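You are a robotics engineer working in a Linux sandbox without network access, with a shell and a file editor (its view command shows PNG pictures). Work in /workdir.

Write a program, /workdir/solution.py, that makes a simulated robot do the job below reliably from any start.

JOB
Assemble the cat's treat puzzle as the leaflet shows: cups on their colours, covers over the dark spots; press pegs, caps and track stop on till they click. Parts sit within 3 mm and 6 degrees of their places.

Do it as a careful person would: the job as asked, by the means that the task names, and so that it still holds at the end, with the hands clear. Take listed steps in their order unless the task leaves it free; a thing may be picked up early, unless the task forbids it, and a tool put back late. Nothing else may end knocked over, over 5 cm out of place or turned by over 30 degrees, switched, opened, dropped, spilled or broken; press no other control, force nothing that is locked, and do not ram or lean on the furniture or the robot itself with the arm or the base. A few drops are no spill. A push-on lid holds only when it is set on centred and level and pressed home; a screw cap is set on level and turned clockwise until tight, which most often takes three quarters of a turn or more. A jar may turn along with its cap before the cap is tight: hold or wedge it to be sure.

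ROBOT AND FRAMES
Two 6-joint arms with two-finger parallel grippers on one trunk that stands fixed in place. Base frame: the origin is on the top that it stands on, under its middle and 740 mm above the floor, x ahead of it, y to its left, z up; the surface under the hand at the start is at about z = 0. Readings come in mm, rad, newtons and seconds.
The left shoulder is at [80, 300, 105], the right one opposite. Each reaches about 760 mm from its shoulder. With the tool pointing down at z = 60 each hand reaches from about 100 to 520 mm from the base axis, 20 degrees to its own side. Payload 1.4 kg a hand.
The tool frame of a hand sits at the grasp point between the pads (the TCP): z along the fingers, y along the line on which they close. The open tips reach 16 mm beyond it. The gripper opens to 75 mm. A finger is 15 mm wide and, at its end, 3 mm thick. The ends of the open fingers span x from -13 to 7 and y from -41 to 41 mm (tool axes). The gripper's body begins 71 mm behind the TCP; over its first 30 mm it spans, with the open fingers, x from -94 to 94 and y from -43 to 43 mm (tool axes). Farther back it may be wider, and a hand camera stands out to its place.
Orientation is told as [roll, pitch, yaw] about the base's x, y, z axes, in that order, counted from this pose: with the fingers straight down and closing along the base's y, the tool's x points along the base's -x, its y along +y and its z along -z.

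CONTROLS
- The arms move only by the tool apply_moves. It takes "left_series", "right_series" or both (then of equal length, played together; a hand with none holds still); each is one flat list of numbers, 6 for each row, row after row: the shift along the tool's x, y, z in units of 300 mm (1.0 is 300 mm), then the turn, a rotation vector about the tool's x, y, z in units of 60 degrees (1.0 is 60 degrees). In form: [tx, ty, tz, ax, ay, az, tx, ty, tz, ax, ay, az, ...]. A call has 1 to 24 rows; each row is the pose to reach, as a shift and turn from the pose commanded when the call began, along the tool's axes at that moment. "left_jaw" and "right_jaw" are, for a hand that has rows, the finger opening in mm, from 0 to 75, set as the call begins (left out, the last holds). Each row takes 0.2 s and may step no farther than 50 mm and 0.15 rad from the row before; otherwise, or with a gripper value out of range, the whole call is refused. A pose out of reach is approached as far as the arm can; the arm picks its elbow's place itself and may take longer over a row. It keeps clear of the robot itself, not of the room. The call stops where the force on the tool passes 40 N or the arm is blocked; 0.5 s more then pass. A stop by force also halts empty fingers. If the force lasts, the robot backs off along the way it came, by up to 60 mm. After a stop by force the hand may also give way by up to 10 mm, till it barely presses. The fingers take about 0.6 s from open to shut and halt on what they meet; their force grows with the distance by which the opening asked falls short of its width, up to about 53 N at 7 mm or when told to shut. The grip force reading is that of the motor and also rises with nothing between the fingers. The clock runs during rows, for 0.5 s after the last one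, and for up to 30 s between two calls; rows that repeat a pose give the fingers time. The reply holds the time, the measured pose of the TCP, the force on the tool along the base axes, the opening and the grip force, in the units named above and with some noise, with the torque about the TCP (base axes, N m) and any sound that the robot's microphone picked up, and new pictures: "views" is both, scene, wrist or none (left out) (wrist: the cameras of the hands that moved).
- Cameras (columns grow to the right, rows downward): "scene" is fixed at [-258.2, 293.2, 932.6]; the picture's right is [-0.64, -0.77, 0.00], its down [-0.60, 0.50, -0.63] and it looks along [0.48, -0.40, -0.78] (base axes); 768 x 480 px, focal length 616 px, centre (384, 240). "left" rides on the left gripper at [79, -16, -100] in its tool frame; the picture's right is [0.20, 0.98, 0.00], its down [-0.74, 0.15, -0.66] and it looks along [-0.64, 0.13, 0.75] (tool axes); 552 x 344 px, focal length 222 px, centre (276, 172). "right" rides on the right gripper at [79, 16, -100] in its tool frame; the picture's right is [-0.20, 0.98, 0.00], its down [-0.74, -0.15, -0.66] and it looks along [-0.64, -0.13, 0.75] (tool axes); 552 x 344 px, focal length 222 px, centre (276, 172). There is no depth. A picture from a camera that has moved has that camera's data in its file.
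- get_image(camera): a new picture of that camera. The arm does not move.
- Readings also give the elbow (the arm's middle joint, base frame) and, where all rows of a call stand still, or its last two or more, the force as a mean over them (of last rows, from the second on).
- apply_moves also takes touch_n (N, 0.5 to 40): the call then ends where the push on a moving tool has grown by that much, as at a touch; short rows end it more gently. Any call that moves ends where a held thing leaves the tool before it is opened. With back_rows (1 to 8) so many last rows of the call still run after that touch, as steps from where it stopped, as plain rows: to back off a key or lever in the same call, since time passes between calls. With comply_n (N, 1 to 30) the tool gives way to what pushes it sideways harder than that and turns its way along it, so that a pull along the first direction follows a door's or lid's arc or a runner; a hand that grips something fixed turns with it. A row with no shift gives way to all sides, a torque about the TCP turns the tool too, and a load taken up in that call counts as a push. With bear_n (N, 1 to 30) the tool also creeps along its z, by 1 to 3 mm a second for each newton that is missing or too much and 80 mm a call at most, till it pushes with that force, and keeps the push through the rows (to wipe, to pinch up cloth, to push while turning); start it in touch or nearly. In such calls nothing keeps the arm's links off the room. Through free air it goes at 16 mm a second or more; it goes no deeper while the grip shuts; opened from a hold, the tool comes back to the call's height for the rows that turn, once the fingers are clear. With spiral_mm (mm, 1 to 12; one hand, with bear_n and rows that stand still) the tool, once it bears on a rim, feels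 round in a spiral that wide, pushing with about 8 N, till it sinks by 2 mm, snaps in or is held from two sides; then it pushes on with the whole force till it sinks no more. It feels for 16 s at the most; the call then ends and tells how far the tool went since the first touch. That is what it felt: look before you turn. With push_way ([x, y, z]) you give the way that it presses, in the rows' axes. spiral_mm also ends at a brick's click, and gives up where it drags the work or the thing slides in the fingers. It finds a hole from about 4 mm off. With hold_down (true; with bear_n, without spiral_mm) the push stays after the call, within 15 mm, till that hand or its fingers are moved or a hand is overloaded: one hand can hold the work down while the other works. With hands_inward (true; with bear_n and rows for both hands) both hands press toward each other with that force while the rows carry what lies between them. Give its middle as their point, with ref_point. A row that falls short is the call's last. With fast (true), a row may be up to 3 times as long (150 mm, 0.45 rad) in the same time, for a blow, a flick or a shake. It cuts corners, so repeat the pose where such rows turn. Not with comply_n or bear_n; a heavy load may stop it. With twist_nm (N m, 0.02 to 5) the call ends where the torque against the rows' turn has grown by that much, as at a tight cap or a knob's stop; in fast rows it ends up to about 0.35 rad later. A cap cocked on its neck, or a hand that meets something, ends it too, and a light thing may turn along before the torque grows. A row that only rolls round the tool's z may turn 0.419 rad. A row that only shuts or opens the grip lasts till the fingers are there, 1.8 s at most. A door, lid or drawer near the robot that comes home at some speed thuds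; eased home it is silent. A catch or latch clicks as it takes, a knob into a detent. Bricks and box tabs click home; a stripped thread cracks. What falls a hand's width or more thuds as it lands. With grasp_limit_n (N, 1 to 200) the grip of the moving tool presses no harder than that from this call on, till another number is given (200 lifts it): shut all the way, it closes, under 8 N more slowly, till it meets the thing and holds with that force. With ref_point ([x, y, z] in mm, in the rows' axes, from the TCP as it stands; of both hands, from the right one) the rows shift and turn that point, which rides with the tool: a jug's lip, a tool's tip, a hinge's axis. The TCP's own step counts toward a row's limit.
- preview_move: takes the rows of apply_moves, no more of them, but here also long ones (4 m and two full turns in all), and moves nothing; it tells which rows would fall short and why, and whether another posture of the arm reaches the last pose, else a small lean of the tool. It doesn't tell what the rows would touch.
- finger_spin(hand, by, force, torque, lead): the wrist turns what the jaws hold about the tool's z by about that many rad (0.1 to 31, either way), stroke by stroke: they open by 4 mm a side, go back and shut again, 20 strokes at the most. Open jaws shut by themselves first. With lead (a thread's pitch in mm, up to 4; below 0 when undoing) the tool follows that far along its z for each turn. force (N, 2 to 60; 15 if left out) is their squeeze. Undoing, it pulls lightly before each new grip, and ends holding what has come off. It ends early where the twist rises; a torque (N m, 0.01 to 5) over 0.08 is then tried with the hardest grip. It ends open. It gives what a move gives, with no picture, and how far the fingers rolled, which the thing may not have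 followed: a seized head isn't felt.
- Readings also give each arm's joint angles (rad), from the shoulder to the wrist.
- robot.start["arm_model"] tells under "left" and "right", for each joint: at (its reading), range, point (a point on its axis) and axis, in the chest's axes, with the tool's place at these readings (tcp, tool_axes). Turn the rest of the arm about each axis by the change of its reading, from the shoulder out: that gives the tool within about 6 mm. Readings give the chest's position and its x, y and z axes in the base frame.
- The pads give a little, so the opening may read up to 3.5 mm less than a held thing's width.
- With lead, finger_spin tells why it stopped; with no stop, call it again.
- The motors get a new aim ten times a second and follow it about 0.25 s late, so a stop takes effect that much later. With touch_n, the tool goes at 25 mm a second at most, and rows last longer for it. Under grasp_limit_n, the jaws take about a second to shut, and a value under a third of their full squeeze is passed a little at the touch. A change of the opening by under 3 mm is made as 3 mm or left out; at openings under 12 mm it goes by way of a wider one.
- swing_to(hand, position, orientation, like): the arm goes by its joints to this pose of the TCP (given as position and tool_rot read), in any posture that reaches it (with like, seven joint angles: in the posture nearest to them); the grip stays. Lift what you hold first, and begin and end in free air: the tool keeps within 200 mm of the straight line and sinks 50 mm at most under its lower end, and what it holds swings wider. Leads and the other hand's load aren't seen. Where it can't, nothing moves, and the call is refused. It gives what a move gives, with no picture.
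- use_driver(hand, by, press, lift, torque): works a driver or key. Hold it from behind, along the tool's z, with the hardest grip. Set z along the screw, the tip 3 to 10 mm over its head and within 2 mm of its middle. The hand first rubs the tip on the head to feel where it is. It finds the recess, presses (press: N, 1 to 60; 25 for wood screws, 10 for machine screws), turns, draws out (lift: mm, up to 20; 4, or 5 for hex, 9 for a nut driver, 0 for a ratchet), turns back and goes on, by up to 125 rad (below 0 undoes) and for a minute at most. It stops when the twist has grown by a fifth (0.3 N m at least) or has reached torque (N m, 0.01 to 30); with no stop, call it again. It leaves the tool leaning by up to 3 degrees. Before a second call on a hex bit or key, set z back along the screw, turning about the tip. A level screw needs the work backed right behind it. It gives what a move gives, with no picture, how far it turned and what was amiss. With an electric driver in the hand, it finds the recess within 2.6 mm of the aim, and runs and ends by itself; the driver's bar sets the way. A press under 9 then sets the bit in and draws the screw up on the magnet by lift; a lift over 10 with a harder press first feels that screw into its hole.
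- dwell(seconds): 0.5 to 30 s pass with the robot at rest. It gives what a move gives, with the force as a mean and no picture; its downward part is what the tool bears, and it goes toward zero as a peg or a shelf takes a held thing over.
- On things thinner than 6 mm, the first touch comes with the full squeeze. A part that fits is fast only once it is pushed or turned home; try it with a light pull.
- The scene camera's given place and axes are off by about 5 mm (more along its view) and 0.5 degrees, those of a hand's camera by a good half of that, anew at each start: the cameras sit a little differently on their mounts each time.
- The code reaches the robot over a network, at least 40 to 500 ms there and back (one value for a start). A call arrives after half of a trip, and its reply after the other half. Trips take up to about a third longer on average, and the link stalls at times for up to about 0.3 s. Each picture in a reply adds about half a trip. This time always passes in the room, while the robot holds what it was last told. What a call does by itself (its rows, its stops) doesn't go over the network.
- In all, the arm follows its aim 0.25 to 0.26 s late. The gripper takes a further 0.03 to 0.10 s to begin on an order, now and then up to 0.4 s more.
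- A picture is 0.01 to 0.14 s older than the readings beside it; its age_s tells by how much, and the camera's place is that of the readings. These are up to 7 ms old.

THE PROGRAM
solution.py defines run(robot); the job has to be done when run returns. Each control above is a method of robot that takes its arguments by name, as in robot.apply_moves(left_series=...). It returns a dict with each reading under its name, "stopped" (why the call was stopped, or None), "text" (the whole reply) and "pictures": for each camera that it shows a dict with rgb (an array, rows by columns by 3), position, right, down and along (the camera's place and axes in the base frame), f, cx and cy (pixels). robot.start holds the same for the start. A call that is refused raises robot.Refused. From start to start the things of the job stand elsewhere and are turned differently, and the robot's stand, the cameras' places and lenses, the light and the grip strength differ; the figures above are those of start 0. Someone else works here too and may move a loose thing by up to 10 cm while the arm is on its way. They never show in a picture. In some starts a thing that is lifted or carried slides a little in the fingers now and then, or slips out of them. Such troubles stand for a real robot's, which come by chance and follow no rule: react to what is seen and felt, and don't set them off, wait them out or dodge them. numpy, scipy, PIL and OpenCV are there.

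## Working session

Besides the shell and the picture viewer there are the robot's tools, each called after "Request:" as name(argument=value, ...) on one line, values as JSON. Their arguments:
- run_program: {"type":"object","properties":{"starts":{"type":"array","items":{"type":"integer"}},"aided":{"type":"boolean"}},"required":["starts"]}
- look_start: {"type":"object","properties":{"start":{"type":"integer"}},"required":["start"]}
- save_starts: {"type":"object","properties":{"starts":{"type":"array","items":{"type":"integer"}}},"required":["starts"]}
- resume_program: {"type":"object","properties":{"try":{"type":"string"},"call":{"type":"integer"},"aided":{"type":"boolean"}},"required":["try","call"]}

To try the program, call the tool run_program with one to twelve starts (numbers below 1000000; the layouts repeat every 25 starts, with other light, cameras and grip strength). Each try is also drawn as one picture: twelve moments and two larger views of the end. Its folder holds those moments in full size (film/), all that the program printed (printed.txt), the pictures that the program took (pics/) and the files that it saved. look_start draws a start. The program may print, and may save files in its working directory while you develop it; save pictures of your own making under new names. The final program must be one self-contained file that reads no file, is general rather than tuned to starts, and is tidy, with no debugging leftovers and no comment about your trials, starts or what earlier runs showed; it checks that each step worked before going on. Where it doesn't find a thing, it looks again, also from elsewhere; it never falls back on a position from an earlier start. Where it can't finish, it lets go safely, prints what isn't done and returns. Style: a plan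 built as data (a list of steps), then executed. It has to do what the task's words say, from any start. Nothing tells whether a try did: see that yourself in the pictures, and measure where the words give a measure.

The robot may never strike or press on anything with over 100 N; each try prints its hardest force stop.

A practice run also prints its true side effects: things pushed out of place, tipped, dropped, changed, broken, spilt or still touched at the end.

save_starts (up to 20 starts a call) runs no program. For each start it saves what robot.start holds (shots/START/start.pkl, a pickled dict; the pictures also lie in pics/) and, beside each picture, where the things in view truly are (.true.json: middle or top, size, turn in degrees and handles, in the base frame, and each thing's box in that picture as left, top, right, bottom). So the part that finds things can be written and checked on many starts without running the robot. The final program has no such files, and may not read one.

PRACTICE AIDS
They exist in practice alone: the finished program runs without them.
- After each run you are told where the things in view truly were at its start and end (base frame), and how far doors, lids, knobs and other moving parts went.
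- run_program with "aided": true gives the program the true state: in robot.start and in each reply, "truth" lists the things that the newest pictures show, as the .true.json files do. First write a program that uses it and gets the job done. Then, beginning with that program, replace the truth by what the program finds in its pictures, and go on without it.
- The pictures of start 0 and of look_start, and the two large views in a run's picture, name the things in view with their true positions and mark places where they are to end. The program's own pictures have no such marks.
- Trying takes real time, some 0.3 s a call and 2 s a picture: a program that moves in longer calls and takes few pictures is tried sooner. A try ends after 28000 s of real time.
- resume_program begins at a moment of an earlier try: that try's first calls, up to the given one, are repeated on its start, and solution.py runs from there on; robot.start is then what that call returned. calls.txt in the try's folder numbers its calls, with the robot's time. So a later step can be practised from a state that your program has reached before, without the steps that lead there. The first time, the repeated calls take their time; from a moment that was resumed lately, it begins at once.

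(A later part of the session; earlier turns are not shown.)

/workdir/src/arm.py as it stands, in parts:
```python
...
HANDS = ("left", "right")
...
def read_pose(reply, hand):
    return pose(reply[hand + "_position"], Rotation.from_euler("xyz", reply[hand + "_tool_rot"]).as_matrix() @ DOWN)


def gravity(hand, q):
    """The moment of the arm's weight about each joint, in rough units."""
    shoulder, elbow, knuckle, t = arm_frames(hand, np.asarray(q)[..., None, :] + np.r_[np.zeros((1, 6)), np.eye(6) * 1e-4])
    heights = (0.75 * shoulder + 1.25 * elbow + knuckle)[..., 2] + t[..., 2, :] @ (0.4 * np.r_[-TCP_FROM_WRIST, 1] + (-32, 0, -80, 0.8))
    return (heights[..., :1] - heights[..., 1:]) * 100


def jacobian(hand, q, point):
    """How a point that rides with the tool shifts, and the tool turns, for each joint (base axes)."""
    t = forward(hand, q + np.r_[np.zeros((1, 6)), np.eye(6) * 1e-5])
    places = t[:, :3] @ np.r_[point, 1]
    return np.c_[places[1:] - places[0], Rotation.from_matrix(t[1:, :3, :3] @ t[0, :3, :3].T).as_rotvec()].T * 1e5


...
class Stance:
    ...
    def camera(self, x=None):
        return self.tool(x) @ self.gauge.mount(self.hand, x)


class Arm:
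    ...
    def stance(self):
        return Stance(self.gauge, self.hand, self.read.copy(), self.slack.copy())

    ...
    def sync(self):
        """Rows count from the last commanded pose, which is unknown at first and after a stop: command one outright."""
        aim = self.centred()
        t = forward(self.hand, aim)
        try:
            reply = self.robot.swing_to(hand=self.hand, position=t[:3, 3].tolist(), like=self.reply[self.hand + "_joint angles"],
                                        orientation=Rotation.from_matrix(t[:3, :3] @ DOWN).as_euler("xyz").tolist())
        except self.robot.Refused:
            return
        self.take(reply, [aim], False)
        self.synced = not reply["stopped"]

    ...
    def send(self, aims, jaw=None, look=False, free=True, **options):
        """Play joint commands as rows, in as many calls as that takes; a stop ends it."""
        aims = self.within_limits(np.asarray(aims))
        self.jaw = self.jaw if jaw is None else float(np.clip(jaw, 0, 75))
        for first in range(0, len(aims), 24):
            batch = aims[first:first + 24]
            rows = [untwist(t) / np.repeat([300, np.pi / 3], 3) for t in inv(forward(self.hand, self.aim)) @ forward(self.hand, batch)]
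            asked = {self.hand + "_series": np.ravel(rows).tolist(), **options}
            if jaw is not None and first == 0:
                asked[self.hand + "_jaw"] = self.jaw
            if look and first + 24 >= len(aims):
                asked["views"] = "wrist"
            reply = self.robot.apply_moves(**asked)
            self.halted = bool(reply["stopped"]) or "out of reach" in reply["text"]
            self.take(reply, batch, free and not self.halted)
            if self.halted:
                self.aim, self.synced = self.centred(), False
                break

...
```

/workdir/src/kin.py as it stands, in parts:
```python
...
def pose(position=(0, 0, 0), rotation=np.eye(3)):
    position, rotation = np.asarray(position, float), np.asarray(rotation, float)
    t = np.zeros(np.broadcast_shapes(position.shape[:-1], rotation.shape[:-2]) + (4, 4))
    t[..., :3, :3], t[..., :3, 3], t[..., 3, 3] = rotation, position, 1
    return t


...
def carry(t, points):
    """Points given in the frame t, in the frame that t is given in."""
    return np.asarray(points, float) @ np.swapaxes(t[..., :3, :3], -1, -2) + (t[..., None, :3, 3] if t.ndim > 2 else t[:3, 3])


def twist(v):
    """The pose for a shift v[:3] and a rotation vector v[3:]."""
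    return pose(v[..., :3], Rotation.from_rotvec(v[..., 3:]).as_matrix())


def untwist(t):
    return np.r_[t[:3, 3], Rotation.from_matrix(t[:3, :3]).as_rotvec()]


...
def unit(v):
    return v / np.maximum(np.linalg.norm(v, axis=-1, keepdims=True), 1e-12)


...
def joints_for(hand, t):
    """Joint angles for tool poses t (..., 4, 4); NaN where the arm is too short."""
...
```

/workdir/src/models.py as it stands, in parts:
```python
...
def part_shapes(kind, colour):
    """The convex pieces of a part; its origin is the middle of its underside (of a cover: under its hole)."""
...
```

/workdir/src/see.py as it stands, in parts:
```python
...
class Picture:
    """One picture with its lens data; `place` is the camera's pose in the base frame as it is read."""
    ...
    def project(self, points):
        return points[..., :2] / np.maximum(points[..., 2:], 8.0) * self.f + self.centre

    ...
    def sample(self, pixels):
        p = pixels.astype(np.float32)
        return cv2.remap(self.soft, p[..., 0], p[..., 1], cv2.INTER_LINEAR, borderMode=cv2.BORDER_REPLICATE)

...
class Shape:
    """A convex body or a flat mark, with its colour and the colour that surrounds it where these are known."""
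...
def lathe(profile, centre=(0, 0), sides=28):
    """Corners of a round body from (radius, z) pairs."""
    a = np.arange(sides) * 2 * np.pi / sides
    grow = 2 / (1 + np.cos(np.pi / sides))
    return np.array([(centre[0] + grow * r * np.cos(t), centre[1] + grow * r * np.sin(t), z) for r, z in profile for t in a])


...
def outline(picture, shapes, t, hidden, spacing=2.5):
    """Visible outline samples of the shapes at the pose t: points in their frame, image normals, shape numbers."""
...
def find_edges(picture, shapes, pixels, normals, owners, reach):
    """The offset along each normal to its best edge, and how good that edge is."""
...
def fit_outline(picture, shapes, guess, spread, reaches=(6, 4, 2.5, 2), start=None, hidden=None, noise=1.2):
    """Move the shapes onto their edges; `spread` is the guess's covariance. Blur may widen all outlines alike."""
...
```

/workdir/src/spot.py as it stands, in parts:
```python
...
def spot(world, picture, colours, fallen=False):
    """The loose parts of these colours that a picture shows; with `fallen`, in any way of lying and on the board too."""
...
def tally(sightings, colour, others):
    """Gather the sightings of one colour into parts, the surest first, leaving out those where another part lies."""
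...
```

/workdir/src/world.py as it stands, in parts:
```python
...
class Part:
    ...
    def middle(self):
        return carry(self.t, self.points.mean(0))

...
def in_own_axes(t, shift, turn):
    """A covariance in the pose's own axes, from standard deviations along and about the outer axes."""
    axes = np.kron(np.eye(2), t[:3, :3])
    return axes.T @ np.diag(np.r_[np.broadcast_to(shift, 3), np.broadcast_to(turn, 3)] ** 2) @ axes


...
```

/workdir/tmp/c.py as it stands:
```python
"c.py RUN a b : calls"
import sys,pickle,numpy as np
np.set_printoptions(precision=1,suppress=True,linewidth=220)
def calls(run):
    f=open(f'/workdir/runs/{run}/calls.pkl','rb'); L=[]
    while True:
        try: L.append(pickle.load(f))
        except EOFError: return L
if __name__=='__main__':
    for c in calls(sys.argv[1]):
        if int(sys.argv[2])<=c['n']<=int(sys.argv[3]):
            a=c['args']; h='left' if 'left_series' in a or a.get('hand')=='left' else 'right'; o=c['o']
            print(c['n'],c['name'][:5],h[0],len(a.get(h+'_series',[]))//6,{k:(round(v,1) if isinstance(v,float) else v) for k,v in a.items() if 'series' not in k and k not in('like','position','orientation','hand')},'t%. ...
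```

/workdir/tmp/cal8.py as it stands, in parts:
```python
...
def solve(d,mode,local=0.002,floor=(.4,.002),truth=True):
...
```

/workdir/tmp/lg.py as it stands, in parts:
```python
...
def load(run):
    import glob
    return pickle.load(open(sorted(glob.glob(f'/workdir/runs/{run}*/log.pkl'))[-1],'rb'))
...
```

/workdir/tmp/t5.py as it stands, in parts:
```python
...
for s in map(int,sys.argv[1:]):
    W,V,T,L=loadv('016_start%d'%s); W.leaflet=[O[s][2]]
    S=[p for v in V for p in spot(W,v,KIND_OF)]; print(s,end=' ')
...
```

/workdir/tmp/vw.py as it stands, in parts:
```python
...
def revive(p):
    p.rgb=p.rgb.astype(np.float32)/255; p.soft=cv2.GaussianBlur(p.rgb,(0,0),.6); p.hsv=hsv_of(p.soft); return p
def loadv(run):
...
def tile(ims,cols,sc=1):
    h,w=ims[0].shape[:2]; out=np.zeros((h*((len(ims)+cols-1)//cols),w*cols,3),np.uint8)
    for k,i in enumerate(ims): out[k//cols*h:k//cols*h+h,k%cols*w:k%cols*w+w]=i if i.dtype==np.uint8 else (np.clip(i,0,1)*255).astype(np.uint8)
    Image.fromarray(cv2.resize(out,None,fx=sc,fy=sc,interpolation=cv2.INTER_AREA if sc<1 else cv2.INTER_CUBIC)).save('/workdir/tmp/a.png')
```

View /workdir/tmp/a.png

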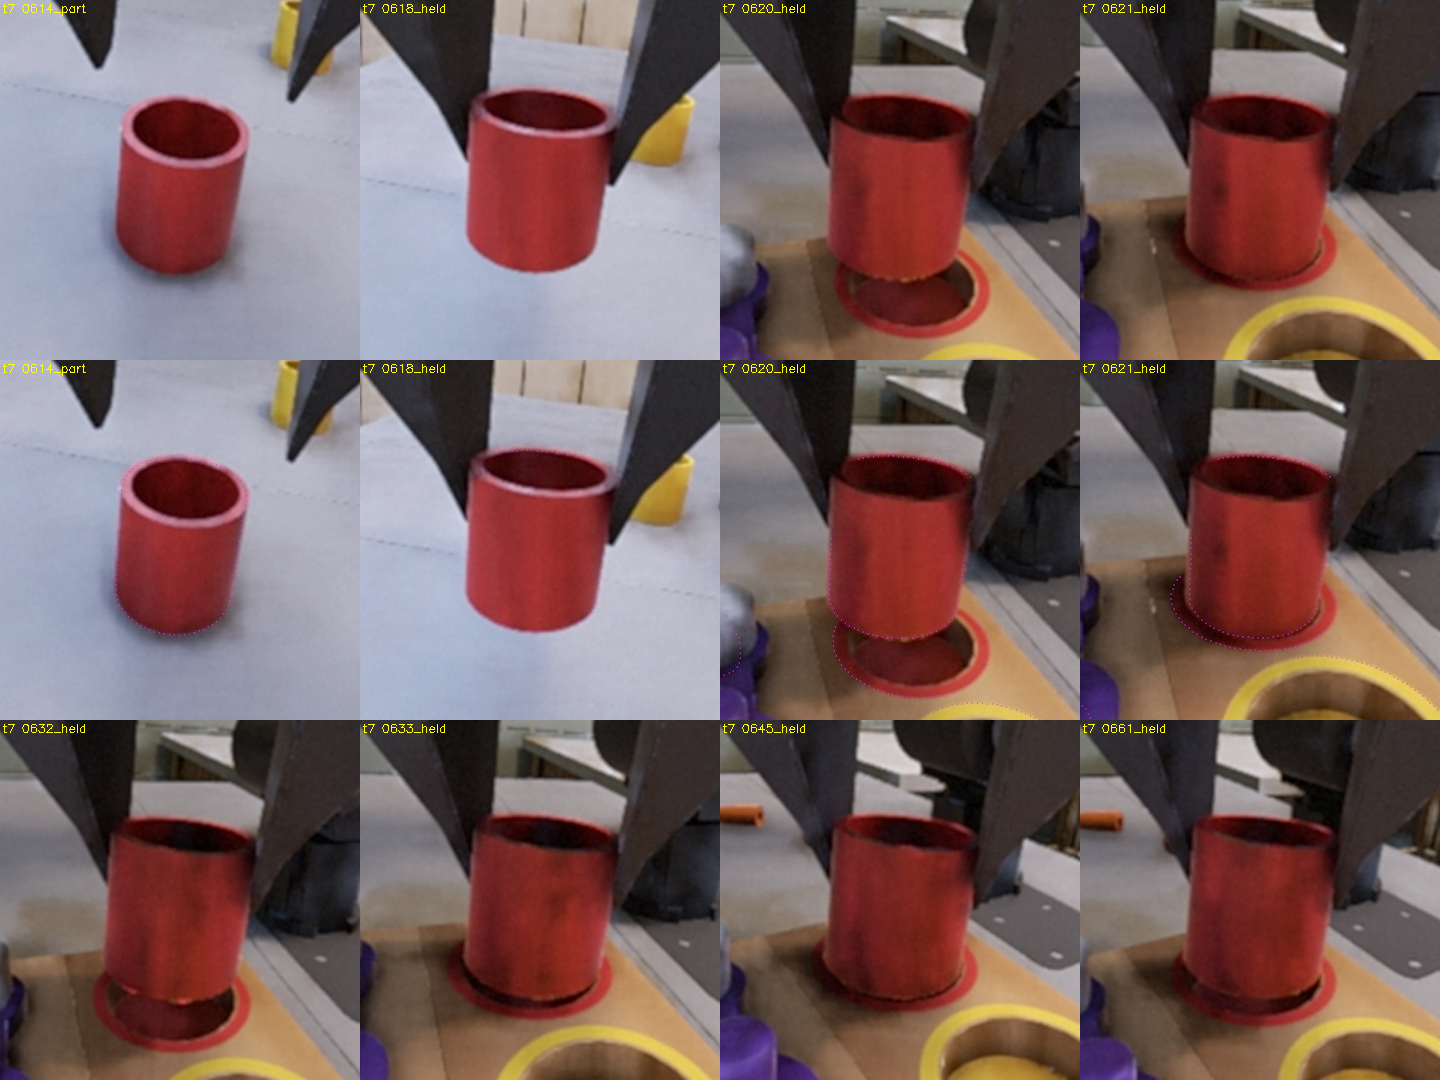

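```bash
cd /workdir/tmp; python - <<'E'
from c import *
import sys; sys.path.insert(0,'/workdir/src')
from arm import *
import glob
for c in calls('019_start7'):
    if 617<=c['n']<=648:
        o=c['o']; T=[t for t in o.get('truth') or [] if 'red' in t['name']][0]
        t=read_pose(o,'left'); 
        if c['n']==617: pass
        p=carry(t,(-1-5.5,0,11.5+9.5)); q=joints_for('left',t)
        f=glob.glob('/workdir/runs/019_start7/k/%04d_*'%c['n']); e=''
        if f:
            d=pickle.load(open(f[0],'rb')); e=carry(d['camera']@d['guess'],(0,0,22))-T['centre']
        print(c['n'],p-T['centre'],T['centre'],np.round(q,2).tolist(),np.array(o['left_ft_force']),e)
E
awk '$1>=618 && $1<=648' ../runs/019_start7/dbg.txt | grep " board "
```

```text
617 [17.3 -7.2 -0.7] [199.0, 471.0, 22.0] [1.05, -0.28, 2.43, 0.78, -0.45, 0.97] [ 0.1 -1.3  0.1] 
618 [18.5 -8.2 -1.3] [199.0, 471.0, 62.0] [1.04, -0.33, 2.3, 0.95, -0.45, 0.95] [-0.4 -0.4 -1.8] [ 7.5  1.5 -1.3]
619 [-2.3 -0.8  3.1] [189.0, -198.0, 81.0] [-1.23, 0.74, 0.94, 1.1, -0.38, 0.69] [-1.1  2.9 -0.9] 
620 [-4.7 -1.8  3.1] [189.0, -200.0, 72.0] [-1.24, 0.74, 0.98, 1.06, -0.38, 0.69] [-1.  -1.4 -0.3] [-6.3 -5.1 -2.2]
621 [-5.3 -2.1  4.3] [182.0, -200.0, 53.0] [-1.25, 0.73, 1.05, 0.99, -0.39, 0.68] [ 2.  -5.2  1.5] [-3.8 -4.7 -2.3]
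622 [-1.3 -0.6  4.2] [181.0, -199.0, 53.0] [-1.24, 0.73, 1.05, 1.0, -0.38, 0.68] [ 1.9 -3.8  0.5] 
623 [-3.6 -1.1  3. ] [181.0, -200.0, 56.0] [-1.24, 0.73, 1.05, 1.0, -0.39, 0.68] [-2.3  5.4 -2.7] 
624 [-3.3 -1.9  3.3] [182.0, -200.0, 60.0] [-1.24, 0.73, 1.03, 1.01, -0.39, 0.68] [-0.7  2.  -0.2] 
625 [-3.9 -1.6  3.3] [183.0, -201.0, 61.0] [-1.24, 0.74, 1.02, 1.01, -0.39, 0.68] [ 0.5  0.6 -0.6] 
626 [-2.9 -2.6  3.7] [182.0, -200.0, 61.0] [-1.24, 0.74, 1.02, 1.02, -0.39, 0.69] [ 1.7 -3.9  0.2] 
627 [-3.2 -2.   3.8] [183.0, -202.0, 65.0] [-1.24, 0.74, 1.01, 1.02, -0.39, 0.69] [ 0.9 -4.5  1.1] 
628 [-3.7 -2.4  2.7] [183.0, -202.0, 52.0] [-1.24, 0.77, 0.99, 1.03, -0.39, 0.69] [-1.   4.6 -1.7] 
629 [-4.5 -2.7  2.7] [183.0, -203.0, 52.0] [-1.25, 0.71, 1.12, 0.91, -0.38, 0.67] [ 0.8 -2.   3.6] 
630 [-3.3 -2.2  1.7] [183.0, -205.0, 51.0] [-1.24, 0.71, 1.13, 0.89, -0.39, 0.68] [ 0.1 -1.7  6.7] 
631 [-2.6 -2.3  2.4] [184.0, -207.0, 97.0] [-1.24, 0.73, 0.91, 1.09, -0.39, 0.69] [-1.9  2.3 -1.8] 
632 [-5.3 -3.6  3.4] [183.0, -197.0, 70.0] [-1.25, 0.73, 1.0, 1.05, -0.38, 0.68] [ 1.5 -2.9  0.6] [-4.2 -6.5 -3.1]
633 [-2.6 -2.9  3.3] [180.0, -199.0, 57.0] [-1.24, 0.71, 1.09, 0.96, -0.4, 0.67] [ 0.9 -3.3  0.3] [-1.6 -3.7 -3.5]
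634 [-3.4 -3.   3.1] [181.0, -200.0, 57.0] [-1.24, 0.71, 1.09, 0.95, -0.4, 0.68] [-0.5  2.1 -0.4] 
635 [-3.  -3.2  3. ] [181.0, -198.0, 57.0] [-1.24, 0.71, 1.09, 0.96, -0.39, 0.68] [ 0.  -1.  -0.7] 
636 [-5.2 -3.5  3. ] [182.0, -199.0, 57.0] [-1.25, 0.71, 1.08, 0.96, -0.39, 0.67] [-0.7  3.  -1.8] 
637 [-4.7 -3.4  3. ] [183.0, -202.0, 58.0] [-1.24, 0.71, 1.09, 0.95, -0.39, 0.68] [ 0.2 -0.7 -0.3] 
638 [-4.7 -3.1  3.2] [183.0, -202.0, 59.0] [-1.24, 0.71, 1.08, 0.95, -0.39, 0.67] [-0.6  1.2 -0.6] 
639 [-5.2 -3.5  2.7] [183.0, -202.0, 54.0] [-1.25, 0.72, 1.09, 0.94, -0.39, 0.67] [0.2 0.3 0.9] 
640 [-4.7 -3.2  1.8] [183.0, -203.0, 53.0] [-1.24, 0.72, 1.09, 0.94, -0.39, 0.67] [0.4 0.8 1.5] 
641 [-2.9 -2.4  2.3] [183.0, -205.0, 51.0] [-1.24, 0.69, 1.17, 0.86, -0.4, 0.68] [ 1.  -3.4  4.4] 
642 [-4.1 -3.   1.5] [183.0, -205.0, 51.0] [-1.24, 0.68, 1.18, 0.85, -0.4, 0.67] [-0.9  2.3  5.3] 
643 [-3.1 -2.3  2.8] [183.0, -207.0, 96.0] [-1.24, 0.69, 0.98, 1.03, -0.41, 0.68] [-1.8  4.2 -1.2] 
644 [-5.6  0.5  3.2] [184.0, -201.0, 74.0] [-1.22, 0.83, 0.8, 1.24, -0.5, 0.97] [-2.5  4.1 -1. ] [-3.5 -3.  -3.7]
645 [-8.7 -0.3  4. ] [183.0, -200.0, 55.0] [-1.22, 0.82, 0.89, 1.17, -0.5, 0.97] [ 2.1 -5.   0.9] [-4.1 -3.2 -3. ]
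646 [-8.2 -0.3  3.9] [182.0, -200.0, 59.0] [-1.22, 0.82, 0.88, 1.18, -0.5, 0.97] [-2.3  3.7 -1.9] 
647 [-8.4 -0.8  2.6] [182.0, -200.0, 53.0] [-1.22, 0.84, 0.88, 1.18, -0.5, 0.97] [-1.4  6.  -0.9] 
648 [-8.4 -0.2  3.6] [182.0, -201.0, 52.0] [-1.22, 0.78, 0.98, 1.09, -0.5, 0.97] [ 1.7 -4.6  6.3] 
620 board 124/187  [235.8 -54.4  92.3]
621 board 144/200  [236.1 -54.2  92.4]
632 board 126/182  [236.1 -54.3  92.5]
633 board 142/193  [236.7 -54.   92.5]
644 board 135/187  [236.6 -54.1  92.5]
645 board 143/200  [236.3 -54.2  92.4]
```

```bash
cd /workdir/tmp; cat > k.py <<'E'
import sys,glob,pickle; sys.path.insert(0,'/workdir/src')
from vw import *
np.set_printoptions(precision=1,suppress=True,linewidth=200)
def K(run,n):
    f=sorted(glob.glob(f'/workdir/runs/{run}/k/{int(n):04d}_*'))[0]; return Kf(f)
def Kf(f):
    d=pickle.load(open(f,'rb')); p=Picture.__new__(Picture); p.rgb=d['rgb']; revive(p); p.f=d['f']; p.centre=d['centre']; p.height,p.width=p.rgb.shape[:2]
    p.gripper=np.unpackbits(d['gripper']).reshape(p.height,p.width); p.hidden=p.gripper; d['file']=f; return p,d
def generic(S): return [Shape(s.points,None,solid=s.solid,weight=s.weight) for s in S]
E
python - <<'E'
from k import *
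for n in (618,620,621,632,644,652,660):
    p,d=K('019_start7',n); S=part_shapes('cup','red'); g=d['guess']
    for nm,SS in (('col',S),('gen',generic(S))):
        f=fit_outline(p,SS,g,in_own_axes(g,10,.2),(4,3,2,2),None,p.gripper)
        T=[t for t in d['truth'] if 'red' in t['name']][0]
        print(n,nm,f.agree,f.seen,'%.2f'%fit_outline.wider,carry(d['camera']@f.t,(0,0,22))-T['centre'],'dist %.1f'%np.linalg.norm(carry(f.t,(0,0,22))),'tilt %.1f'%np.degrees(np.arccos((d['camera']@f.t)[2,2])),T['tilt'],carry(d['mount']@f.t,(0,0,33)))
E
```

```text
618 col 74 78 0.08 [7.9 2.2 0.8] dist 146.6 tilt 1.9 0 [-3.6  0.8  9.9]
618 gen 74 78 0.05 [7.9 2.3 0.8] dist 146.6 tilt 2.1 0 [-3.6  0.8  9.9]
620 col 74 79 0.01 [-5.7 -3.2 -1.4] dist 145.8 tilt 1.7 2 [-2.6  0.3  9.2]
620 gen 77 80 0.01 [-5.9 -3.5 -1.6] dist 146.1 tilt 2.3 2 [-2.7  0.1  9.6]
621 col 67 80 0.04 [-2.8 -2.  -1.1] dist 145.0 tilt 1.6 1 [-2.1  0.3  8.5]
621 gen 70 80 0.04 [-3.  -1.6 -0.6] dist 144.5 tilt 3.4 1 [-2.4 -0.3  8.2]
632 col 67 80 0.02 [-2.5 -3.7 -2.6] dist 145.1 tilt 2.5 4 [-1.6  0.9  9.1]
632 gen 73 80 0.02 [-2.6 -3.8 -2.6] dist 145.2 tilt 2.6 4 [-1.7  0.9  9.2]
644 col 65 80 0.03 [-3.  -1.9 -2.4] dist 143.8 tilt 3.9 4 [-2.   0.8  8. ]
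644 gen 65 80 0.03 [-2.9 -1.9 -2.7] dist 143.8 tilt 3.3 4 [-1.7  0.8  8.1]
652 col 64 80 0.02 [-3.  -2.5 -2.1] dist 143.5 tilt 3.8 4 [-1.7  1.   7.9]
652 gen 79 82 0.03 [-3.3 -2.8 -2.4] dist 144.0 tilt 4.4 4 [-1.9  0.6  8.4]
660 col 70 81 0.03 [-2.2 -2.3 -3.1] dist 143.5 tilt 4.2 4 [-1.7  0.7  8. ]
660 gen 71 81 0.03 [-2.1 -2.2 -3. ] dist 143.4 tilt 4.3 4 [-1.7  0.7  7.9]
```

```bash
cd /workdir/tmp; cat > lag.py <<'E'
from c import *
import sys; sys.path.insert(0,'/workdir/src')
from arm import *
def series(run):
    aim={}; prev={}; out=[]
    for c in calls(run):
        a=c['args']; o=c['o']
        if c['name']=='swing_to':
            h=a['hand']; aim[h]=pose(a['position'],Rotation.from_euler('xyz',a['orientation']).as_matrix()@DOWN); prev[h]=joints_for(h,read_pose(o,h)); continue
        if c['name']!='apply_moves': continue
        h='left' if 'left_series' in a else 'right'; rd=joints_for(h,read_pose(o,h))
        if h in aim:
            rows=np.reshape(a[h+'_series'],(-1,6))*np.repeat([300,np.pi/3],3); T=aim[h]@twist(rows); Q=joints_for(h,np.r_[[aim[h]],T]); aim[h]=T[-1]
            if o['stopped'] or 'out of reach' in o['text']: del aim[h]
            else: out.append(dict(n=c['n'],h=h,Q=Q,read=rd,prev=prev[h],G=gravity(h,rd),F=np.array(o[h+'_ft_force']),look='views' in a))
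        prev[h]=rd
    return out
if __name__=='__main__':
  np.set_printoptions(precision=1,suppress=True,linewidth=200)
  for run in sys.argv[1:]:
    S=series(run)
    for h in HANDS:
        for j in range(6):
            R=[]
            for s in S:
                if s['h']!=h or not s['look'] or len(s['Q'])<4: continue
                d=s['Q'][-1,j]-s['Q'][-5:][0,j]
                mono=(np.diff(s['Q'][-5:,j])*np.sign(d)>-1e-4).all()
                if abs(d)>.03 and mono: R.append((s['Q'][-1,j]-s['read'][j],np.sign(d),s['G'][j],s['read'][j]))
            R=np.array(R)
            if len(R)<8: continue
            y=R[:,0]*1000; G=R[:,2]; A=np.c_[np.ones(len(R)),R[:,1],G-G.mean(),R[:,1]*(abs(G)-abs(G).mean())]
            x=np.linalg.solve(A.T@A+np.eye(4)*.02,A.T@y); 
            print(run[-2:],h[0],j+1,len(R),'G %.2f±%.2f'%(G.mean(),G.std()),'bias,band,bias/G,band/G',x,'rms %.1f'%(y-A@x).std())
E
python lag.py 019_start1 019_start7; python - <<'E'
from lag import *
np.set_printoptions(precision=1,suppress=True,linewidth=200)
for s in series('019_start7'):
    if 618<=s['n']<=640: print(s['n'],'trail',(s['Q'][-1]-s['read'])*1000,'moved',(s['read']-s['prev'])*1000,s['G'][1:3])
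E
```

```text
t1 l 1 54 G 0.00±0.00 bias,band,bias/G,band/G [2.  2.8 0.  0. ] rms 5.0
t1 l 2 57 G 6.94±3.54 bias,band,bias/G,band/G [-1.3 10.2  0.3  1.5] rms 5.7
t1 l 3 79 G 5.73±0.32 bias,band,bias/G,band/G [-5.9  9.9 -0.   6.2] rms 10.3
t1 l 4 69 G 0.35±0.35 bias,band,bias/G,band/G [0.7 6.9 0.8 3.4] rms 6.9
t1 l 5 42 G 0.06±0.22 bias,band,bias/G,band/G [ -0.6   5.9 -17.6  -1.5] rms 3.1
t1 l 6 59 G 0.01±0.01 bias,band,bias/G,band/G [ 1.3  7.4 -4.8  8.1] rms 5.2
t1 r 1 46 G 0.00±0.00 bias,band,bias/G,band/G [-0.6  3.7  0.   0. ] rms 4.6
t1 r 2 88 G 7.81±2.98 bias,band,bias/G,band/G [ 0.4 13.1  0.2  1.4] rms 6.7
t1 r 3 79 G 5.51±0.46 bias,band,bias/G,band/G [-5.9 11.1 -5.1  5.9] rms 16.2
t1 r 4 66 G 0.11±0.37 bias,band,bias/G,band/G [ 2.1  8.5  5.9 13. ] rms 9.4
t1 r 5 40 G 0.05±0.23 bias,band,bias/G,band/G [-0.8  9.   2.5 11.5] rms 4.8
t1 r 6 50 G 0.00±0.01 bias,band,bias/G,band/G [-2.4  9.6 -1.1  2.7] rms 8.1
t7 l 1 10 G 0.00±0.00 bias,band,bias/G,band/G [1.3 4.1 0.  0. ] rms 2.9
t7 l 2 17 G 10.17±3.42 bias,band,bias/G,band/G [ 1.9 24.4 -8.4 -6.1] rms 5.2
t7 l 3 28 G 5.78±0.22 bias,band,bias/G,band/G [18.8  4.2 23.  -4. ] rms 18.6
t7 l 4 25 G 0.38±0.19 bias,band,bias/G,band/G [-12.1   3.3  -7.5  -8.9] rms 10.3
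t7 l 5 13 G 0.07±0.22 bias,band,bias/G,band/G [ -1.6   8.2 -14.4   1.9] rms 2.2
t7 l 6 12 G 0.00±0.01 bias,band,bias/G,band/G [-0.4  7.7  4.7 -7.6] rms 4.4
t7 r 1 23 G 0.00±0.00 bias,band,bias/G,band/G [-1.9  4.3  0.   0. ] rms 3.6
t7 r 2 105 G 7.87±2.57 bias,band,bias/G,band/G [-3.9 13.8 -1.   1.3] rms 3.5
t7 r 3 77 G 5.51±0.32 bias,band,bias/G,band/G [ 0.9  8.1  2.9 -1.7] rms 5.5
t7 r 4 70 G 0.07±0.25 bias,band,bias/G,band/G [-2.1  6.9 -2.1 -0.1] rms 4.5
t7 r 5 17 G -0.10±0.20 bias,band,bias/G,band/G [ 1.2 10.   0.2  6.2] rms 2.2
t7 r 6 29 G -0.00±0.01 bias,band,bias/G,band/G [-2.   6.9 15.2 -0.5] rms 4.0
618 trail [  2.2   2.6 -20.7   6.5   7.3   5.6] moved [  -9.6  -47.6 -129.4  170.3    4.6  -11.4] [2.8 5.8]
619 trail [ -5.3   5.4   5.2 -14.7  -9.   -8.7] moved [-2272.3  1062.3 -1353.9   148.6    70.5  -260.3] [12.1  6. ]
620 trail [ -6.8   3.6  33.5 -19.7  -9.8  -4.1] moved [ -5.6   1.8  34.4 -40.6  -1.7  -5.4] [12.1  6. ]
621 trail [ -6.1 -24.7  23.9 -11.6  -6.1  -5.8] moved [-12.2  -4.1  77.  -66.5  -4.7  -5.6] [12.1  6. ]
622 trail [ -0.2 -32.7  30.  -11.    9.2 -10.1] moved [ 6.4  0.8 -3.2 10.4  1.9  1.2] [12.1  6. ]
623 trail [  0.6  -7.9  17.6 -11.9   7.1   3.4] moved [-2.8  0.5 -5.8  1.6 -6.8 -0.9] [12.1  6. ]
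624 trail [ -3.   -6.7  26.9 -13.    6.6   2.1] moved [  0.7  -0.7 -15.1  10.4   3.2   0.4] [12.1  6. ]
625 trail [-2.1 -9.  18.1 -4.8 -1.   1.7] moved [-0.1  1.6 -6.3  2.6  1.   0.9] [12.1  6. ]
626 trail [-2.5 -8.4 15.2 -1.6  0.8  2.1] moved [ 0.3  1.  -3.4  3.1 -0.9  0.5] [12.1  6. ]
627 trail [-3.  -7.  25.3 -3.6  0.9  2.6] moved [  0.8  -0.4 -13.5   6.5  -0.9  -0.1] [12.1  6. ]
628 trail [ -0.3  -0.9  28.3 -18.4  -2.2   2.3] moved [ -2.   37.8 -16.5   8.1   2.1   0.2] [12.4  6. ]
629 trail [ -4.6  -7.8  57.1 -31.5   3.2  -1.3] moved [  -4.8  -67.5  128.6 -118.2    9.   -11.7] [12.   6.1]
630 trail [  0.5  18.1  53.4 -22.2  -0.2   4.6] moved [  5.2  -0.2  12.4 -18.8 -12.6  10.7] [12.   6.1]
631 trail [ 0.3  0.  15.6 -6.3 -5.1  6.5] moved [   2.7   21.8 -220.2  191.7   -3.3    4.9] [12.1  6. ]
632 trail [ -5.6 -27.9  35.7 -21.6   6.1  -9.1] moved [ -6.   -1.   89.6 -40.8  14.2  -8.2] [12.1  6. ]
633 trail [  0.9 -31.6  35.6 -25.3  -8.6  -8.6] moved [  7.4 -16.6  88.8 -87.6 -23.9  -6.7] [12.  6.]
634 trail [ -0.6 -14.3  22.7  -8.5   7.9  -1.5] moved [-1.8  1.3 -1.2 -3.6  4.3  1.4] [12.  6.]
635 trail [ -2.2 -12.   22.4 -15.6   3.7  -0.1] moved [-0.2 -1.  -0.8  7.8  5.8 -0.1] [12.  6.]
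636 trail [  0.9 -14.8  24.1 -14.4   1.9   0.9] moved [-3.3  1.8 -2.6 -1.5  1.1 -1.1] [12.  6.]
637 trail [ -4.2 -12.6  20.6  -0.2   1.8  -0.5] moved [  1.7  -0.4   0.9 -13.7  -2.    0.4] [12.   6.1]
638 trail [ -2.4 -11.2  23.2  -1.5  -0.6   0.9] moved [-0.1 -1.8 -1.6  3.   0.4 -1.1] [12.   6.1]
639 trail [-1.2 10.1 16.8 -7.6 -1.   1.4] moved [-1.2  9.   4.8 -7.8  0.8 -1.5] [12.1  6.1]
640 trail [ -3.    5.3  21.2 -11.   -0.   -0.7] moved [ 0.5  4.2  0.4 -4.4 -0.2  0.5] [12.1  6.1]
```

```bash
cd /workdir/tmp; cat > lag2.py <<'E'
from lag import *
np.set_printoptions(precision=0,suppress=True,linewidth=200)
run,h=sys.argv[1:3]; last=-9
sw=[c['n'] for c in calls(run) if c['name']=='swing_to' and c['args']['hand']==h]; print('swings',sw)
for s in series(run):
    if s['h']!=h or not s['look'] or len(s['Q'])<5: continue
    d=s['Q'][-1]-s['Q'][-4]
    if (abs(d[1:4])>.015).all() and s['n']>last+int(sys.argv[3]):
        r=s['Q'][-1]-s['read']-np.sign(d)*np.r_[4,11,9,7,7,7.5]/1000; last=s['n']
        print(s['n'],np.round(s['read'],1).tolist(),'G %.1f %.1f'%tuple(s['G'][1:3]),r*1000,np.sign(d)[1:4],jacobian(h,s['read'],-TCP_FROM_WRIST)[:3]@r)
E
python lag2.py 019_start7 left 0; python lag2.py 019_start1 right 12
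```

```text
swings [3]
4 [-0.9, 0.1, 1.7, 0.9, -0.5, -0.9] G 6.6 6.1 [ 4. -1.  3. -2. -7.  1.] [-1.  1. -1.] [ 1.  1. -0.]
5 [-1.1, -0.1, 1.8, 1.2, -0.2, -1.4] G 4.9 5.8 [-1.  3. -2. -0. -2. -1.] [-1.  1.  1.] [ 0. -1. -0.]
6 [-1.4, 0.7, 0.9, 1.4, 0.4, 0.6] G 11.2 5.6 [ 1.  6. -7.  1.  3.  0.] [ 1. -1.  1.] [ 1. -1. -1.]
7 [-1.4, -0.6, 2.2, 1.0, 0.5, 1.4] G 1.3 6.1 [-2.  9. -2.  2.  8. -7.] [-1.  1. -1.] [ 0. -2. -1.]
10 [-1.0, 0.6, 1.1, 1.1, -0.3, -1.2] G 10.8 6.0 [ 2.  0.  2. -3. -3. -3.] [ 1. -1.  1.] [ 1.  0. -0.]
11 [-0.4, -0.1, 2.1, 1.3, 0.7, 1.6] G 4.4 5.2 [-2. -2.  0. -1.  3. -2.] [-1.  1.  1.] [-0. -0.  0.]
191 [-0.4, 0.7, 1.2, 1.2, -0.3, -1.8] G 11.6 5.5 [ 8.  3. -9.  7. -5.  4.] [ 1.  1. -1.] [2. 3. 1.]
618 [1.0, -0.3, 2.3, 0.9, -0.4, 1.0] G 2.8 5.8 [  6.  14. -12.  -0.   0.  13.] [-1. -1.  1.] [1. 3. 1.]
631 [-1.2, 0.7, 0.9, 1.1, -0.4, 0.7] G 12.1 6.0 [ -4. -11.  25. -13.   2.  -1.] [ 1. -1.  1.] [-2.  1. -1.]
633 [-1.2, 0.7, 1.1, 1.0, -0.4, 0.7] G 12.0 6.0 [ -3. -21.  27. -18.  -2.  -1.] [-1.  1. -1.] [-2.  3.  2.]
643 [-1.2, 0.7, 1.0, 1.0, -0.4, 0.7] G 11.9 6.1 [ -3. -13.  28. -17.   1.  -5.] [ 1. -1.  1.] [-2.  1. -2.]
644 [-1.2, 0.8, 0.8, 1.2, -0.5, 1.0] G 12.5 5.8 [ -3. -13.  38. -22.  -8.   0.] [ 1. -1.  1.] [-2.  1. -4.]
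650 [-1.2, 0.8, 0.7, 1.3, -0.5, 1.0] G 12.5 5.7 [  0. -24.  51. -29.  12.  -7.] [ 1. -1.  1.] [-1.  2. -2.]
659 [-1.2, 0.8, 0.7, 1.3, -0.5, 1.0] G 12.5 5.8 [ -0. -23.  51. -29.  13.  -8.] [ 1. -1.  1.] [-1.  2. -2.]
665 [-1.2, 0.8, 0.7, 1.3, -0.5, 1.0] G 12.5 5.8 [  1. -27.  55. -34.  14.  -4.] [ 1. -1.  1.] [-0.  3. -1.]
667 [-1.2, 0.9, 0.6, 1.3, -0.5, 1.0] G 12.5 5.7 [ -0. -10.  34. -16.   4.   7.] [ 1. -1.  1.] [-0.  0. -4.]
swings [3, 208, 229, 536, 646]
4 [1.0, 0.1, 1.6, 1.1, -0.1, 1.5] G 6.9 6.0 [ 8.  0. -3. -2. -4.  6.] [-1.  1. -1.] [-2.  2.  1.]
68 [0.3, 0.5, 1.5, 1.2, 0.0, -1.8] G 9.5 5.4 [ 1. -4. -1. -1. -1. -1.] [-1. -1.  1.] [-0.  0.  2.]
84 [-0.9, -0.4, 2.5, 1.2, 0.8, -1.7] G 1.9 5.2 [ 0.  8. -1. -2.  3.  3.] [-1. -1.  1.] [ 1. -1. -1.]
98 [1.0, 0.5, 1.4, 1.3, 0.0, -0.6] G 9.5 5.5 [ 4.  6. -9.  1. -6.  5.] [ 1.  1. -1.] [-1.  2.  0.]
123 [1.0, 0.5, 1.3, 1.5, 0.0, -0.6] G 9.9 5.4 [  3. -11.   6.  -3.   6.   2.] [ 1. -1.  1.] [-2. -1.  3.]
210 [0.8, 0.3, 1.7, 1.2, 0.1, 1.8] G 7.8 5.5 [-2.  1. -5.  1. -1.  2.] [ 1.  1. -1.] [ 1. -0.  1.]
239 [1.0, 0.4, 1.5, 1.2, 0.0, -0.6] G 9.3 5.5 [-4. -5. -0. -3.  5. -2.] [-1.  1. -1.] [ 1. -1.  2.]
263 [1.0, 0.4, 1.6, 1.1, 0.1, -0.6] G 9.0 5.5 [-3. -4. -4.  2.  3. -2.] [-1.  1. -1.] [ 1. -1.  3.]
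295 [0.9, 0.2, 1.5, 1.2, 0.2, -0.6] G 7.7 5.8 [-0. -1. -3.  4. -6.  1.] [ 1. -1.  1.] [-0. -0.  1.]
423 [-0.8, -0.6, 2.2, 1.1, -0.5, -1.9] G 0.9 5.9 [ 0. 15. -8.  4.  4.  8.] [-1.  1.  1.] [ 2. -2.  0.]
466 [0.1, 0.1, 2.0, 1.1, 0.0, 0.4] G 6.1 5.2 [ 1.  1. -4.  3.  8.  1.] [ 1.  1. -1.] [0. 0. 1.]
479 [-0.1, 0.0, 2.1, 1.1, 0.8, -1.8] G 5.3 4.9 [ 3.  2. -7. -4.  8.  8.] [ 1.  1. -1.] [2. 0. 1.]
500 [-0.7, -0.1, 2.1, 1.2, -0.0, 1.7] G 4.4 5.4 [  1.   8. -12.   7.   3.   4.] [-1. -1.  1.] [ 2. -1.  1.]
686 [-0.4, -0.7, 2.2, 1.4, -0.7, -1.8] G -0.0 5.6 [-12.   8.  -3. -30.   2. -22.] [-1.  1.  1.] [ 3. -3.  0.]
725 [0.9, 0.8, 1.0, 1.0, -0.4, -1.8] G 12.3 6.0 [  1.  12. -18.   3. -13. -12.] [ 1. -1. -1.] [ 1.  2. -1.]
```

```bash
cd /workdir/tmp; cat > shp.py <<'E'
from k import *
def resid(p,S,t,hid):
    pts,n,o=outline(p,S,t,hid,1.5); px=p.project(carry(t,pts)); off,q=find_edges(p,S,px,n,o,2)
    return pts,off*carry(t,pts)[:,2]/p.f,q
if __name__=='__main__':
  kind,prof=sys.argv[1],eval(sys.argv[2]); R=[]
  S=[Shape(lathe(prof,sides=40),None)]
  for f in sorted(glob.glob('/workdir/runs/019*/k/*')):
    d=pickle.load(open(f,'rb'))
    if d['kind']!=kind or 'held' in f: continue
    p,d=Kf(f); t=d['t'] if 't' in d else inv(d['camera'])@d['guess']
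    w=d['camera']@t; lying=abs(w[2,2])<.5
    F=fit_outline(p,S,t,in_own_axes(w,(3,3,1),(.03,.03,.2) if lying else (.005,.005,.2)),(3,2,2),None,p.gripper)
    if F.share<.7: continue
    pts,r,q=resid(p,S,F.t,p.gripper); w=d['camera']@F.t
    print(f[-19:],F.agree,F.seen,'%.2f'%fit_outline.wider,'rms %.2f'%r[q>.15].std(),'z %.1f'%carry(w,(0,0,18.5))[2],'tilt %.1f'%np.degrees(np.arccos(w[2,2])))
    R+=[(a[2],b) for a,b,c in zip(pts,r,q) if c>.15]
  R=np.array(R)
  for a,b in [(-1,.01),(.01,3),(3,6),(6,9),(9,12),(12,16),(16,20),(20,24),(24,28),(28,31),(31,34),(34,36.9),(36.9,50)]:
    k=(R[:,0]>a)&(R[:,0]<=b); print((a,b),k.sum(),'%.2f'%np.median(R[k,1]) if k.any() else '')
E
python shp.py peg "[(9,0),(8.8,9),(8.1,30),(6.5,37)]"; G=0.7 python v.py 019_start7 4 26 7 227 242 256 234 019_start1 395 435 466 479
```

```text
rt1/k/0395_part.pkl 49 49 0.19 rms 0.26 z 9.2 tilt 93.8
rt1/k/0435_part.pkl 49 50 -0.12 rms 0.27 z 8.2 tilt 93.6
rt1/k/0449_part.pkl 34 34 0.06 rms 0.23 z 18.5 tilt 0.0
rt1/k/0463_done.pkl 34 35 -0.02 rms 0.33 z 48.5 tilt 0.0
rt1/k/0466_part.pkl 57 57 -0.07 rms 0.33 z 8.7 tilt 94.2
rt1/k/0479_part.pkl 47 49 0.14 rms 0.25 z 9.1 tilt 94.1
rt1/k/0492_part.pkl 42 42 -0.19 rms 0.33 z 18.3 tilt 0.0
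rt7/k/0227_part.pkl 54 54 -0.18 rms 0.28 z 8.7 tilt 94.3
rt7/k/0242_part.pkl 46 47 -0.05 rms 0.28 z 8.8 tilt 93.8
rt7/k/0256_part.pkl 39 40 -0.19 rms 0.37 z 18.3 tilt 0.0
(-1, 0.01) 214 -0.12
(0.01, 3) 25 0.00
(3, 6) 27 -0.04
(6, 9) 33 0.06
(9, 12) 29 0.23
(12, 16) 37 0.02
(16, 20) 37 0.02
(20, 24) 40 -0.10
(24, 28) 40 -0.06
(28, 31) 79 -0.05
(31, 34) 29 -0.10
(34, 36.9) 27 -0.11
(36.9, 50) 148 -0.24
```

View /workdir/tmp/a.png

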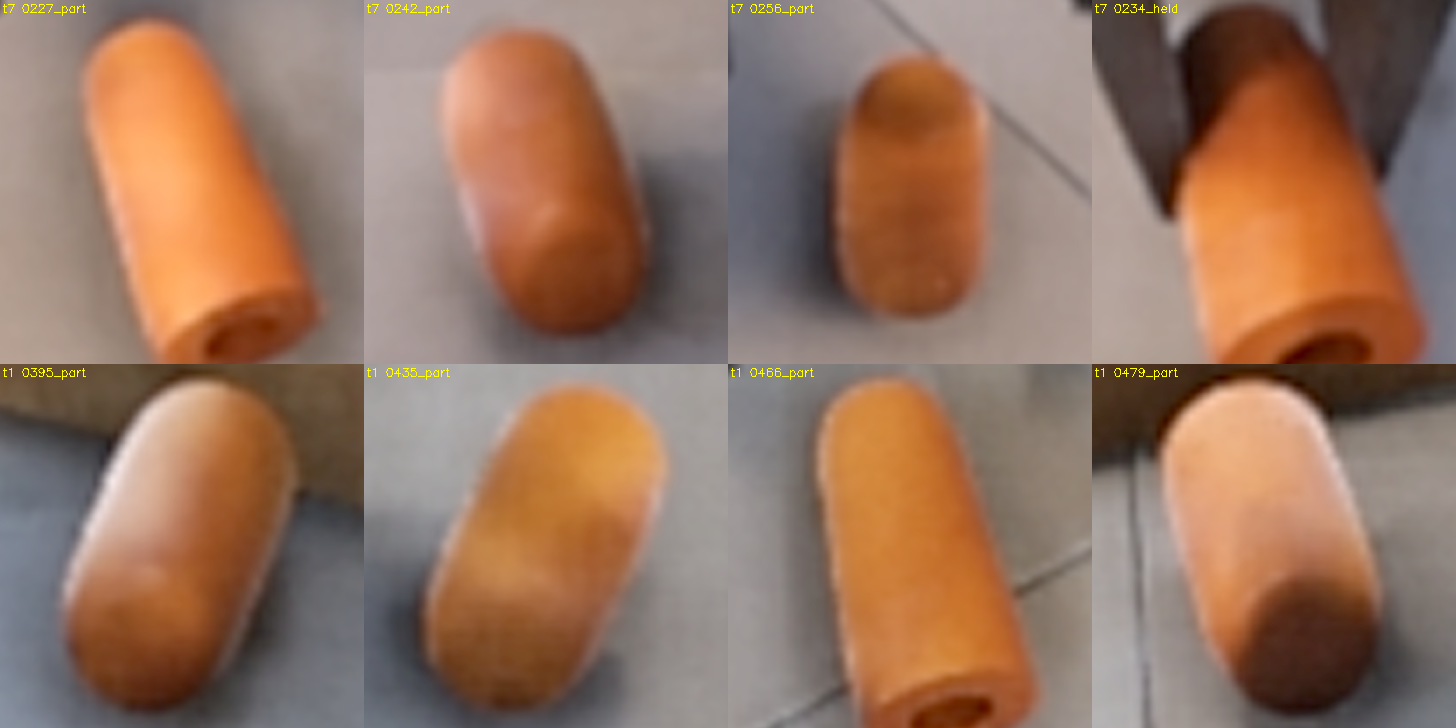

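```bash
cd /workdir/tmp; cat > shp2.py <<'E'
from shp import *
from scipy.optimize import least_squares
D=[]
for run,ns in (('019_start1',(395,435,449,463,466,479,492,454,472,473,500,501,525)),('019_start7',(227,242,256,234,236,261,262))):
    for n in ns:
        p,d=K(run,n); held='held' in d['file']; t=d['guess'] if held else d['t'] if 't' in d else inv(d['camera'])@d['guess']; w=d['camera']@t
        lying=abs(w[2,2])<.5
        sp=in_own_axes(d['mount']@t,(3,1,3),(.03,.1,.03)) if held else in_own_axes(w,(3,3,1.2),(.04,.04,.2) if lying else (.005,.005,.2))
        D.append([p,t,sp,n,held,d])
def prof(x): return [(x[0],0),(x[1],11),(x[2],22),(x[3],33.5),(x[4],36),(x[5],37)]
x=np.array([9,8.8,8.2,7.4,6.6,5.5])
for it in range(5):
    S=[Shape(lathe(prof(x),sides=40),None)]; A=[];b=[]; tot=[]
    for e in D:
        p,t,sp=e[:3]; F=fit_outline(p,S,t,sp,(3,2,2),None,p.gripper); wd=fit_outline.wider
        pts,n,o=outline(p,S,F.t,p.gripper,1.5); c=carry(F.t,pts); px=p.project(c); off,q=find_edges(p,S,px,n,o,2)
        k=(q>.15)&(abs(off)<1.3); pts,n,c,off=pts[k],n[k],c[k],off[k]
        pull=np.c_[n,-(n*c[:,:2]).sum(1)/c[:,2]]*(p.f/c[:,2:])@F.t[:3,:3]; J=np.c_[pull,np.cross(pts,pull),np.ones(len(pts))]
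        rad=(pull[:,:2]*unit(pts[:,:2])).sum(1); zs=[z for r,z in prof(x)]
        B=np.stack([np.interp(pts[:,2],zs,np.eye(6)[i])*rad for i in range(6)],1)
        P=np.diag([.25**-2]*7); P[:6,:6]=np.linalg.inv(sp); s2=.6**2
        r0=np.r_[untwist(inv(t)@F.t),0]
        M=np.eye(len(pts))-J@np.linalg.solve(P*s2+J.T@J,J.T); y=off+J@r0
        A.append(B.T@M@B); b.append(B.T@M@y); tot.append((off-wd).std())
        if it==4:
            w=e[5]['camera']@F.t; print(e[3],'H' if e[4] else ' ',F.agree,F.seen,'w %.2f rms %.2f'%(wd,tot[-1]),'z %.1f tilt %.1f'%(carry(w,(0,0,18.5))[2],np.degrees(np.arccos(w[2,2]))),untwist(inv(t)@F.t)[:3])
    R=np.diag([300,1,1,1,1,1.]); x=x+np.linalg.solve(sum(A)+R,sum(b)); print(x.round(2).tolist(),np.mean(tot))
E
python shp2.py
```

```text
[8.97, 8.93, 8.42, 7.36, 6.5, 5.38] 0.3348212769634289
[8.95, 8.93, 8.44, 7.33, 6.47, 5.35] 0.31530829436355584
[8.93, 8.93, 8.46, 7.28, 6.44, 5.32] 0.3121041383121656
[8.92, 8.91, 8.47, 7.27, 6.42, 5.29] 0.3281012177947099
395   48 49 w 0.28 rms 0.41 z 9.1 tilt 94.5 [-0.4 -0.4  0.8]
435   49 50 w -0.09 rms 0.47 z 8.1 tilt 93.9 [0.2 0.  0.1]
449   33 33 w 0.13 rms 0.29 z 18.6 tilt 0.0 [-0.1  0.   0.1]
463   34 35 w 0.04 rms 0.32 z 48.5 tilt 0.0 [0.2 0.3 0. ]
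466   56 56 w -0.05 rms 0.23 z 8.7 tilt 94.3 [0.1 0.1 0.1]
479   46 49 w 0.20 rms 0.43 z 8.9 tilt 94.9 [-0.3 -0.2  0.7]
492   40 41 w -0.08 rms 0.32 z 18.4 tilt 0.0 [ 0.3 -0.1 -0. ]
454 H 19 19 w 0.03 rms 0.16 z 57.1 tilt 0.7 [-0.   0.3  0.4]
472 H 39 39 w -0.05 rms 0.29 z 47.7 tilt 94.8 [0.3 0.  0.5]
473 H 39 39 w 0.01 rms 0.38 z 36.0 tilt 91.0 [ 0.  -0.   0.3]
500 H 23 23 w -0.08 rms 0.19 z 59.0 tilt 1.3 [ 1.5 -0.   0.3]
501 H 22 24 w -0.01 rms 0.44 z 72.2 tilt 0.2 [0.1 0.  0. ]
525 H 8 24 w -0.02 rms 0.66 z 74.6 tilt 0.2 [0.7 0.  0.2]
227   53 53 w -0.09 rms 0.26 z 8.8 tilt 94.2 [ 0.1 -0.1  0.2]
242   44 46 w 0.01 rms 0.36 z 8.7 tilt 94.3 [ 0.  -0.1  0.3]
256   38 39 w -0.14 rms 0.34 z 18.4 tilt 0.0 [ 0.2 -0.  -0.1]
234 H 37 37 w -0.03 rms 0.25 z 46.7 tilt 95.6 [ 0.1 -0.   0.6]
236 H 36 37 w -0.09 rms 0.22 z 35.5 tilt 92.0 [ 0.4 -0.3  0.4]
261 H 23 23 w -0.09 rms 0.16 z 56.9 tilt 1.4 [ 0.8 -0.1 -0.1]
262 H 22 23 w -0.03 rms 0.34 z 75.7 tilt 0.8 [ 0.5  0.1 -0.1]
[8.91, 8.9, 8.44, 7.26, 6.38, 5.31] 0.3272503101562323
```

```bash
cd /workdir/tmp; cat t5.py; cat > hole.py <<'E'
from k import *
def face(p,t,z):
    g=np.linspace(-13,13,66); P=np.stack(np.meshgrid(g,g,[z]),-1).reshape(-1,3); px=p.project(carry(t,P)).reshape(66,66,2)
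    return p.sample(px)
def ratio(p,t,z):
    a=np.arange(16)*np.pi/8; ring=lambda r:np.median(p.sample(p.project(carry(t,np.stack([np.outer(r,np.cos(a)),np.outer(r,np.sin(a)),np.full((len(r),16),z)],-1)))).sum(-1))
    return ring(np.array([1.,2.,2.8])),ring(np.array([6.3,7.]))
if __name__=='__main__':
    ims=[]
    def add(p,t,tag):
        for z,s in ((0,-1),(42,1)):
            c=carry(t,(0,0,z)); cos=-s*unit(c)@t[:3,2]
            if cos>.25:
                a,b=ratio(p,t,z); im=face(p,t,z); im=cv2.resize(np.clip(im/b*3*.45,0,1),(110,110)).copy()
                cv2.putText(im,'%s %.2f'%(tag,a/b),(1,10),0,.35,(1,1,0)); cv2.putText(im,'c%.2f d%.0f %.2f'%(cos,np.linalg.norm(c),b/3),(1,106),0,.35,(1,1,0)); ims.append(im)
    for run,ns in (('019_start1',(61,76,91)),('019_start7',(61,73,87))):
        for n in ns: p,d=K(run,n); add(p,d['t'],run[-1]+':%d'%n)
    for s in range(8):
        W,V,T,L=loadv('016_start%d'%s); S=[(p,q) for p in V for q in spot(W,p,['black'])]
        best=tally([q for p,q in S],'black',[])[0]
        for p,q in S:
            if np.linalg.norm(q.middle()-best.middle())<15 and q.worth>.3: add(p,inv(p.stance.camera())@q.t,'s%d'%s)
    tile(ims,12)
E
python hole.py
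```

```text
from vw import *
O={**pickle.load(open('sight0.pkl','rb')),**pickle.load(open('sight4.pkl','rb'))}
for s in map(int,sys.argv[1:]):
    W,V,T,L=loadv('016_start%d'%s); W.leaflet=[O[s][2]]
    S=[p for v in V for p in spot(W,v,KIND_OF)]; print(s,end=' ')
    for col,n in (('red',1),('yellow',1),('green',1),('blue',1),('teal',3),('purple',2),('orange',7),('black',1),('white',2)):
        ps=tally(S,col,W.parts); W.parts+=ps[:n]; out=[]
        for p in ps[:n+1]:
            e=min([np.linalg.norm((np.array(t['centre'])-carry(p.t,(23*(p.kind=='cover'),0,p.length/2)))[:2]) for t in T if p.kind in t['name']]+[999])
            out.append('%.1f%s'%(p.worth,'(%.0f)'%e if e<20 else '?'))
        print(col[0],' '.join(out[:n]),'|',' '.join(out[n:]),end=' ')
    print()
```

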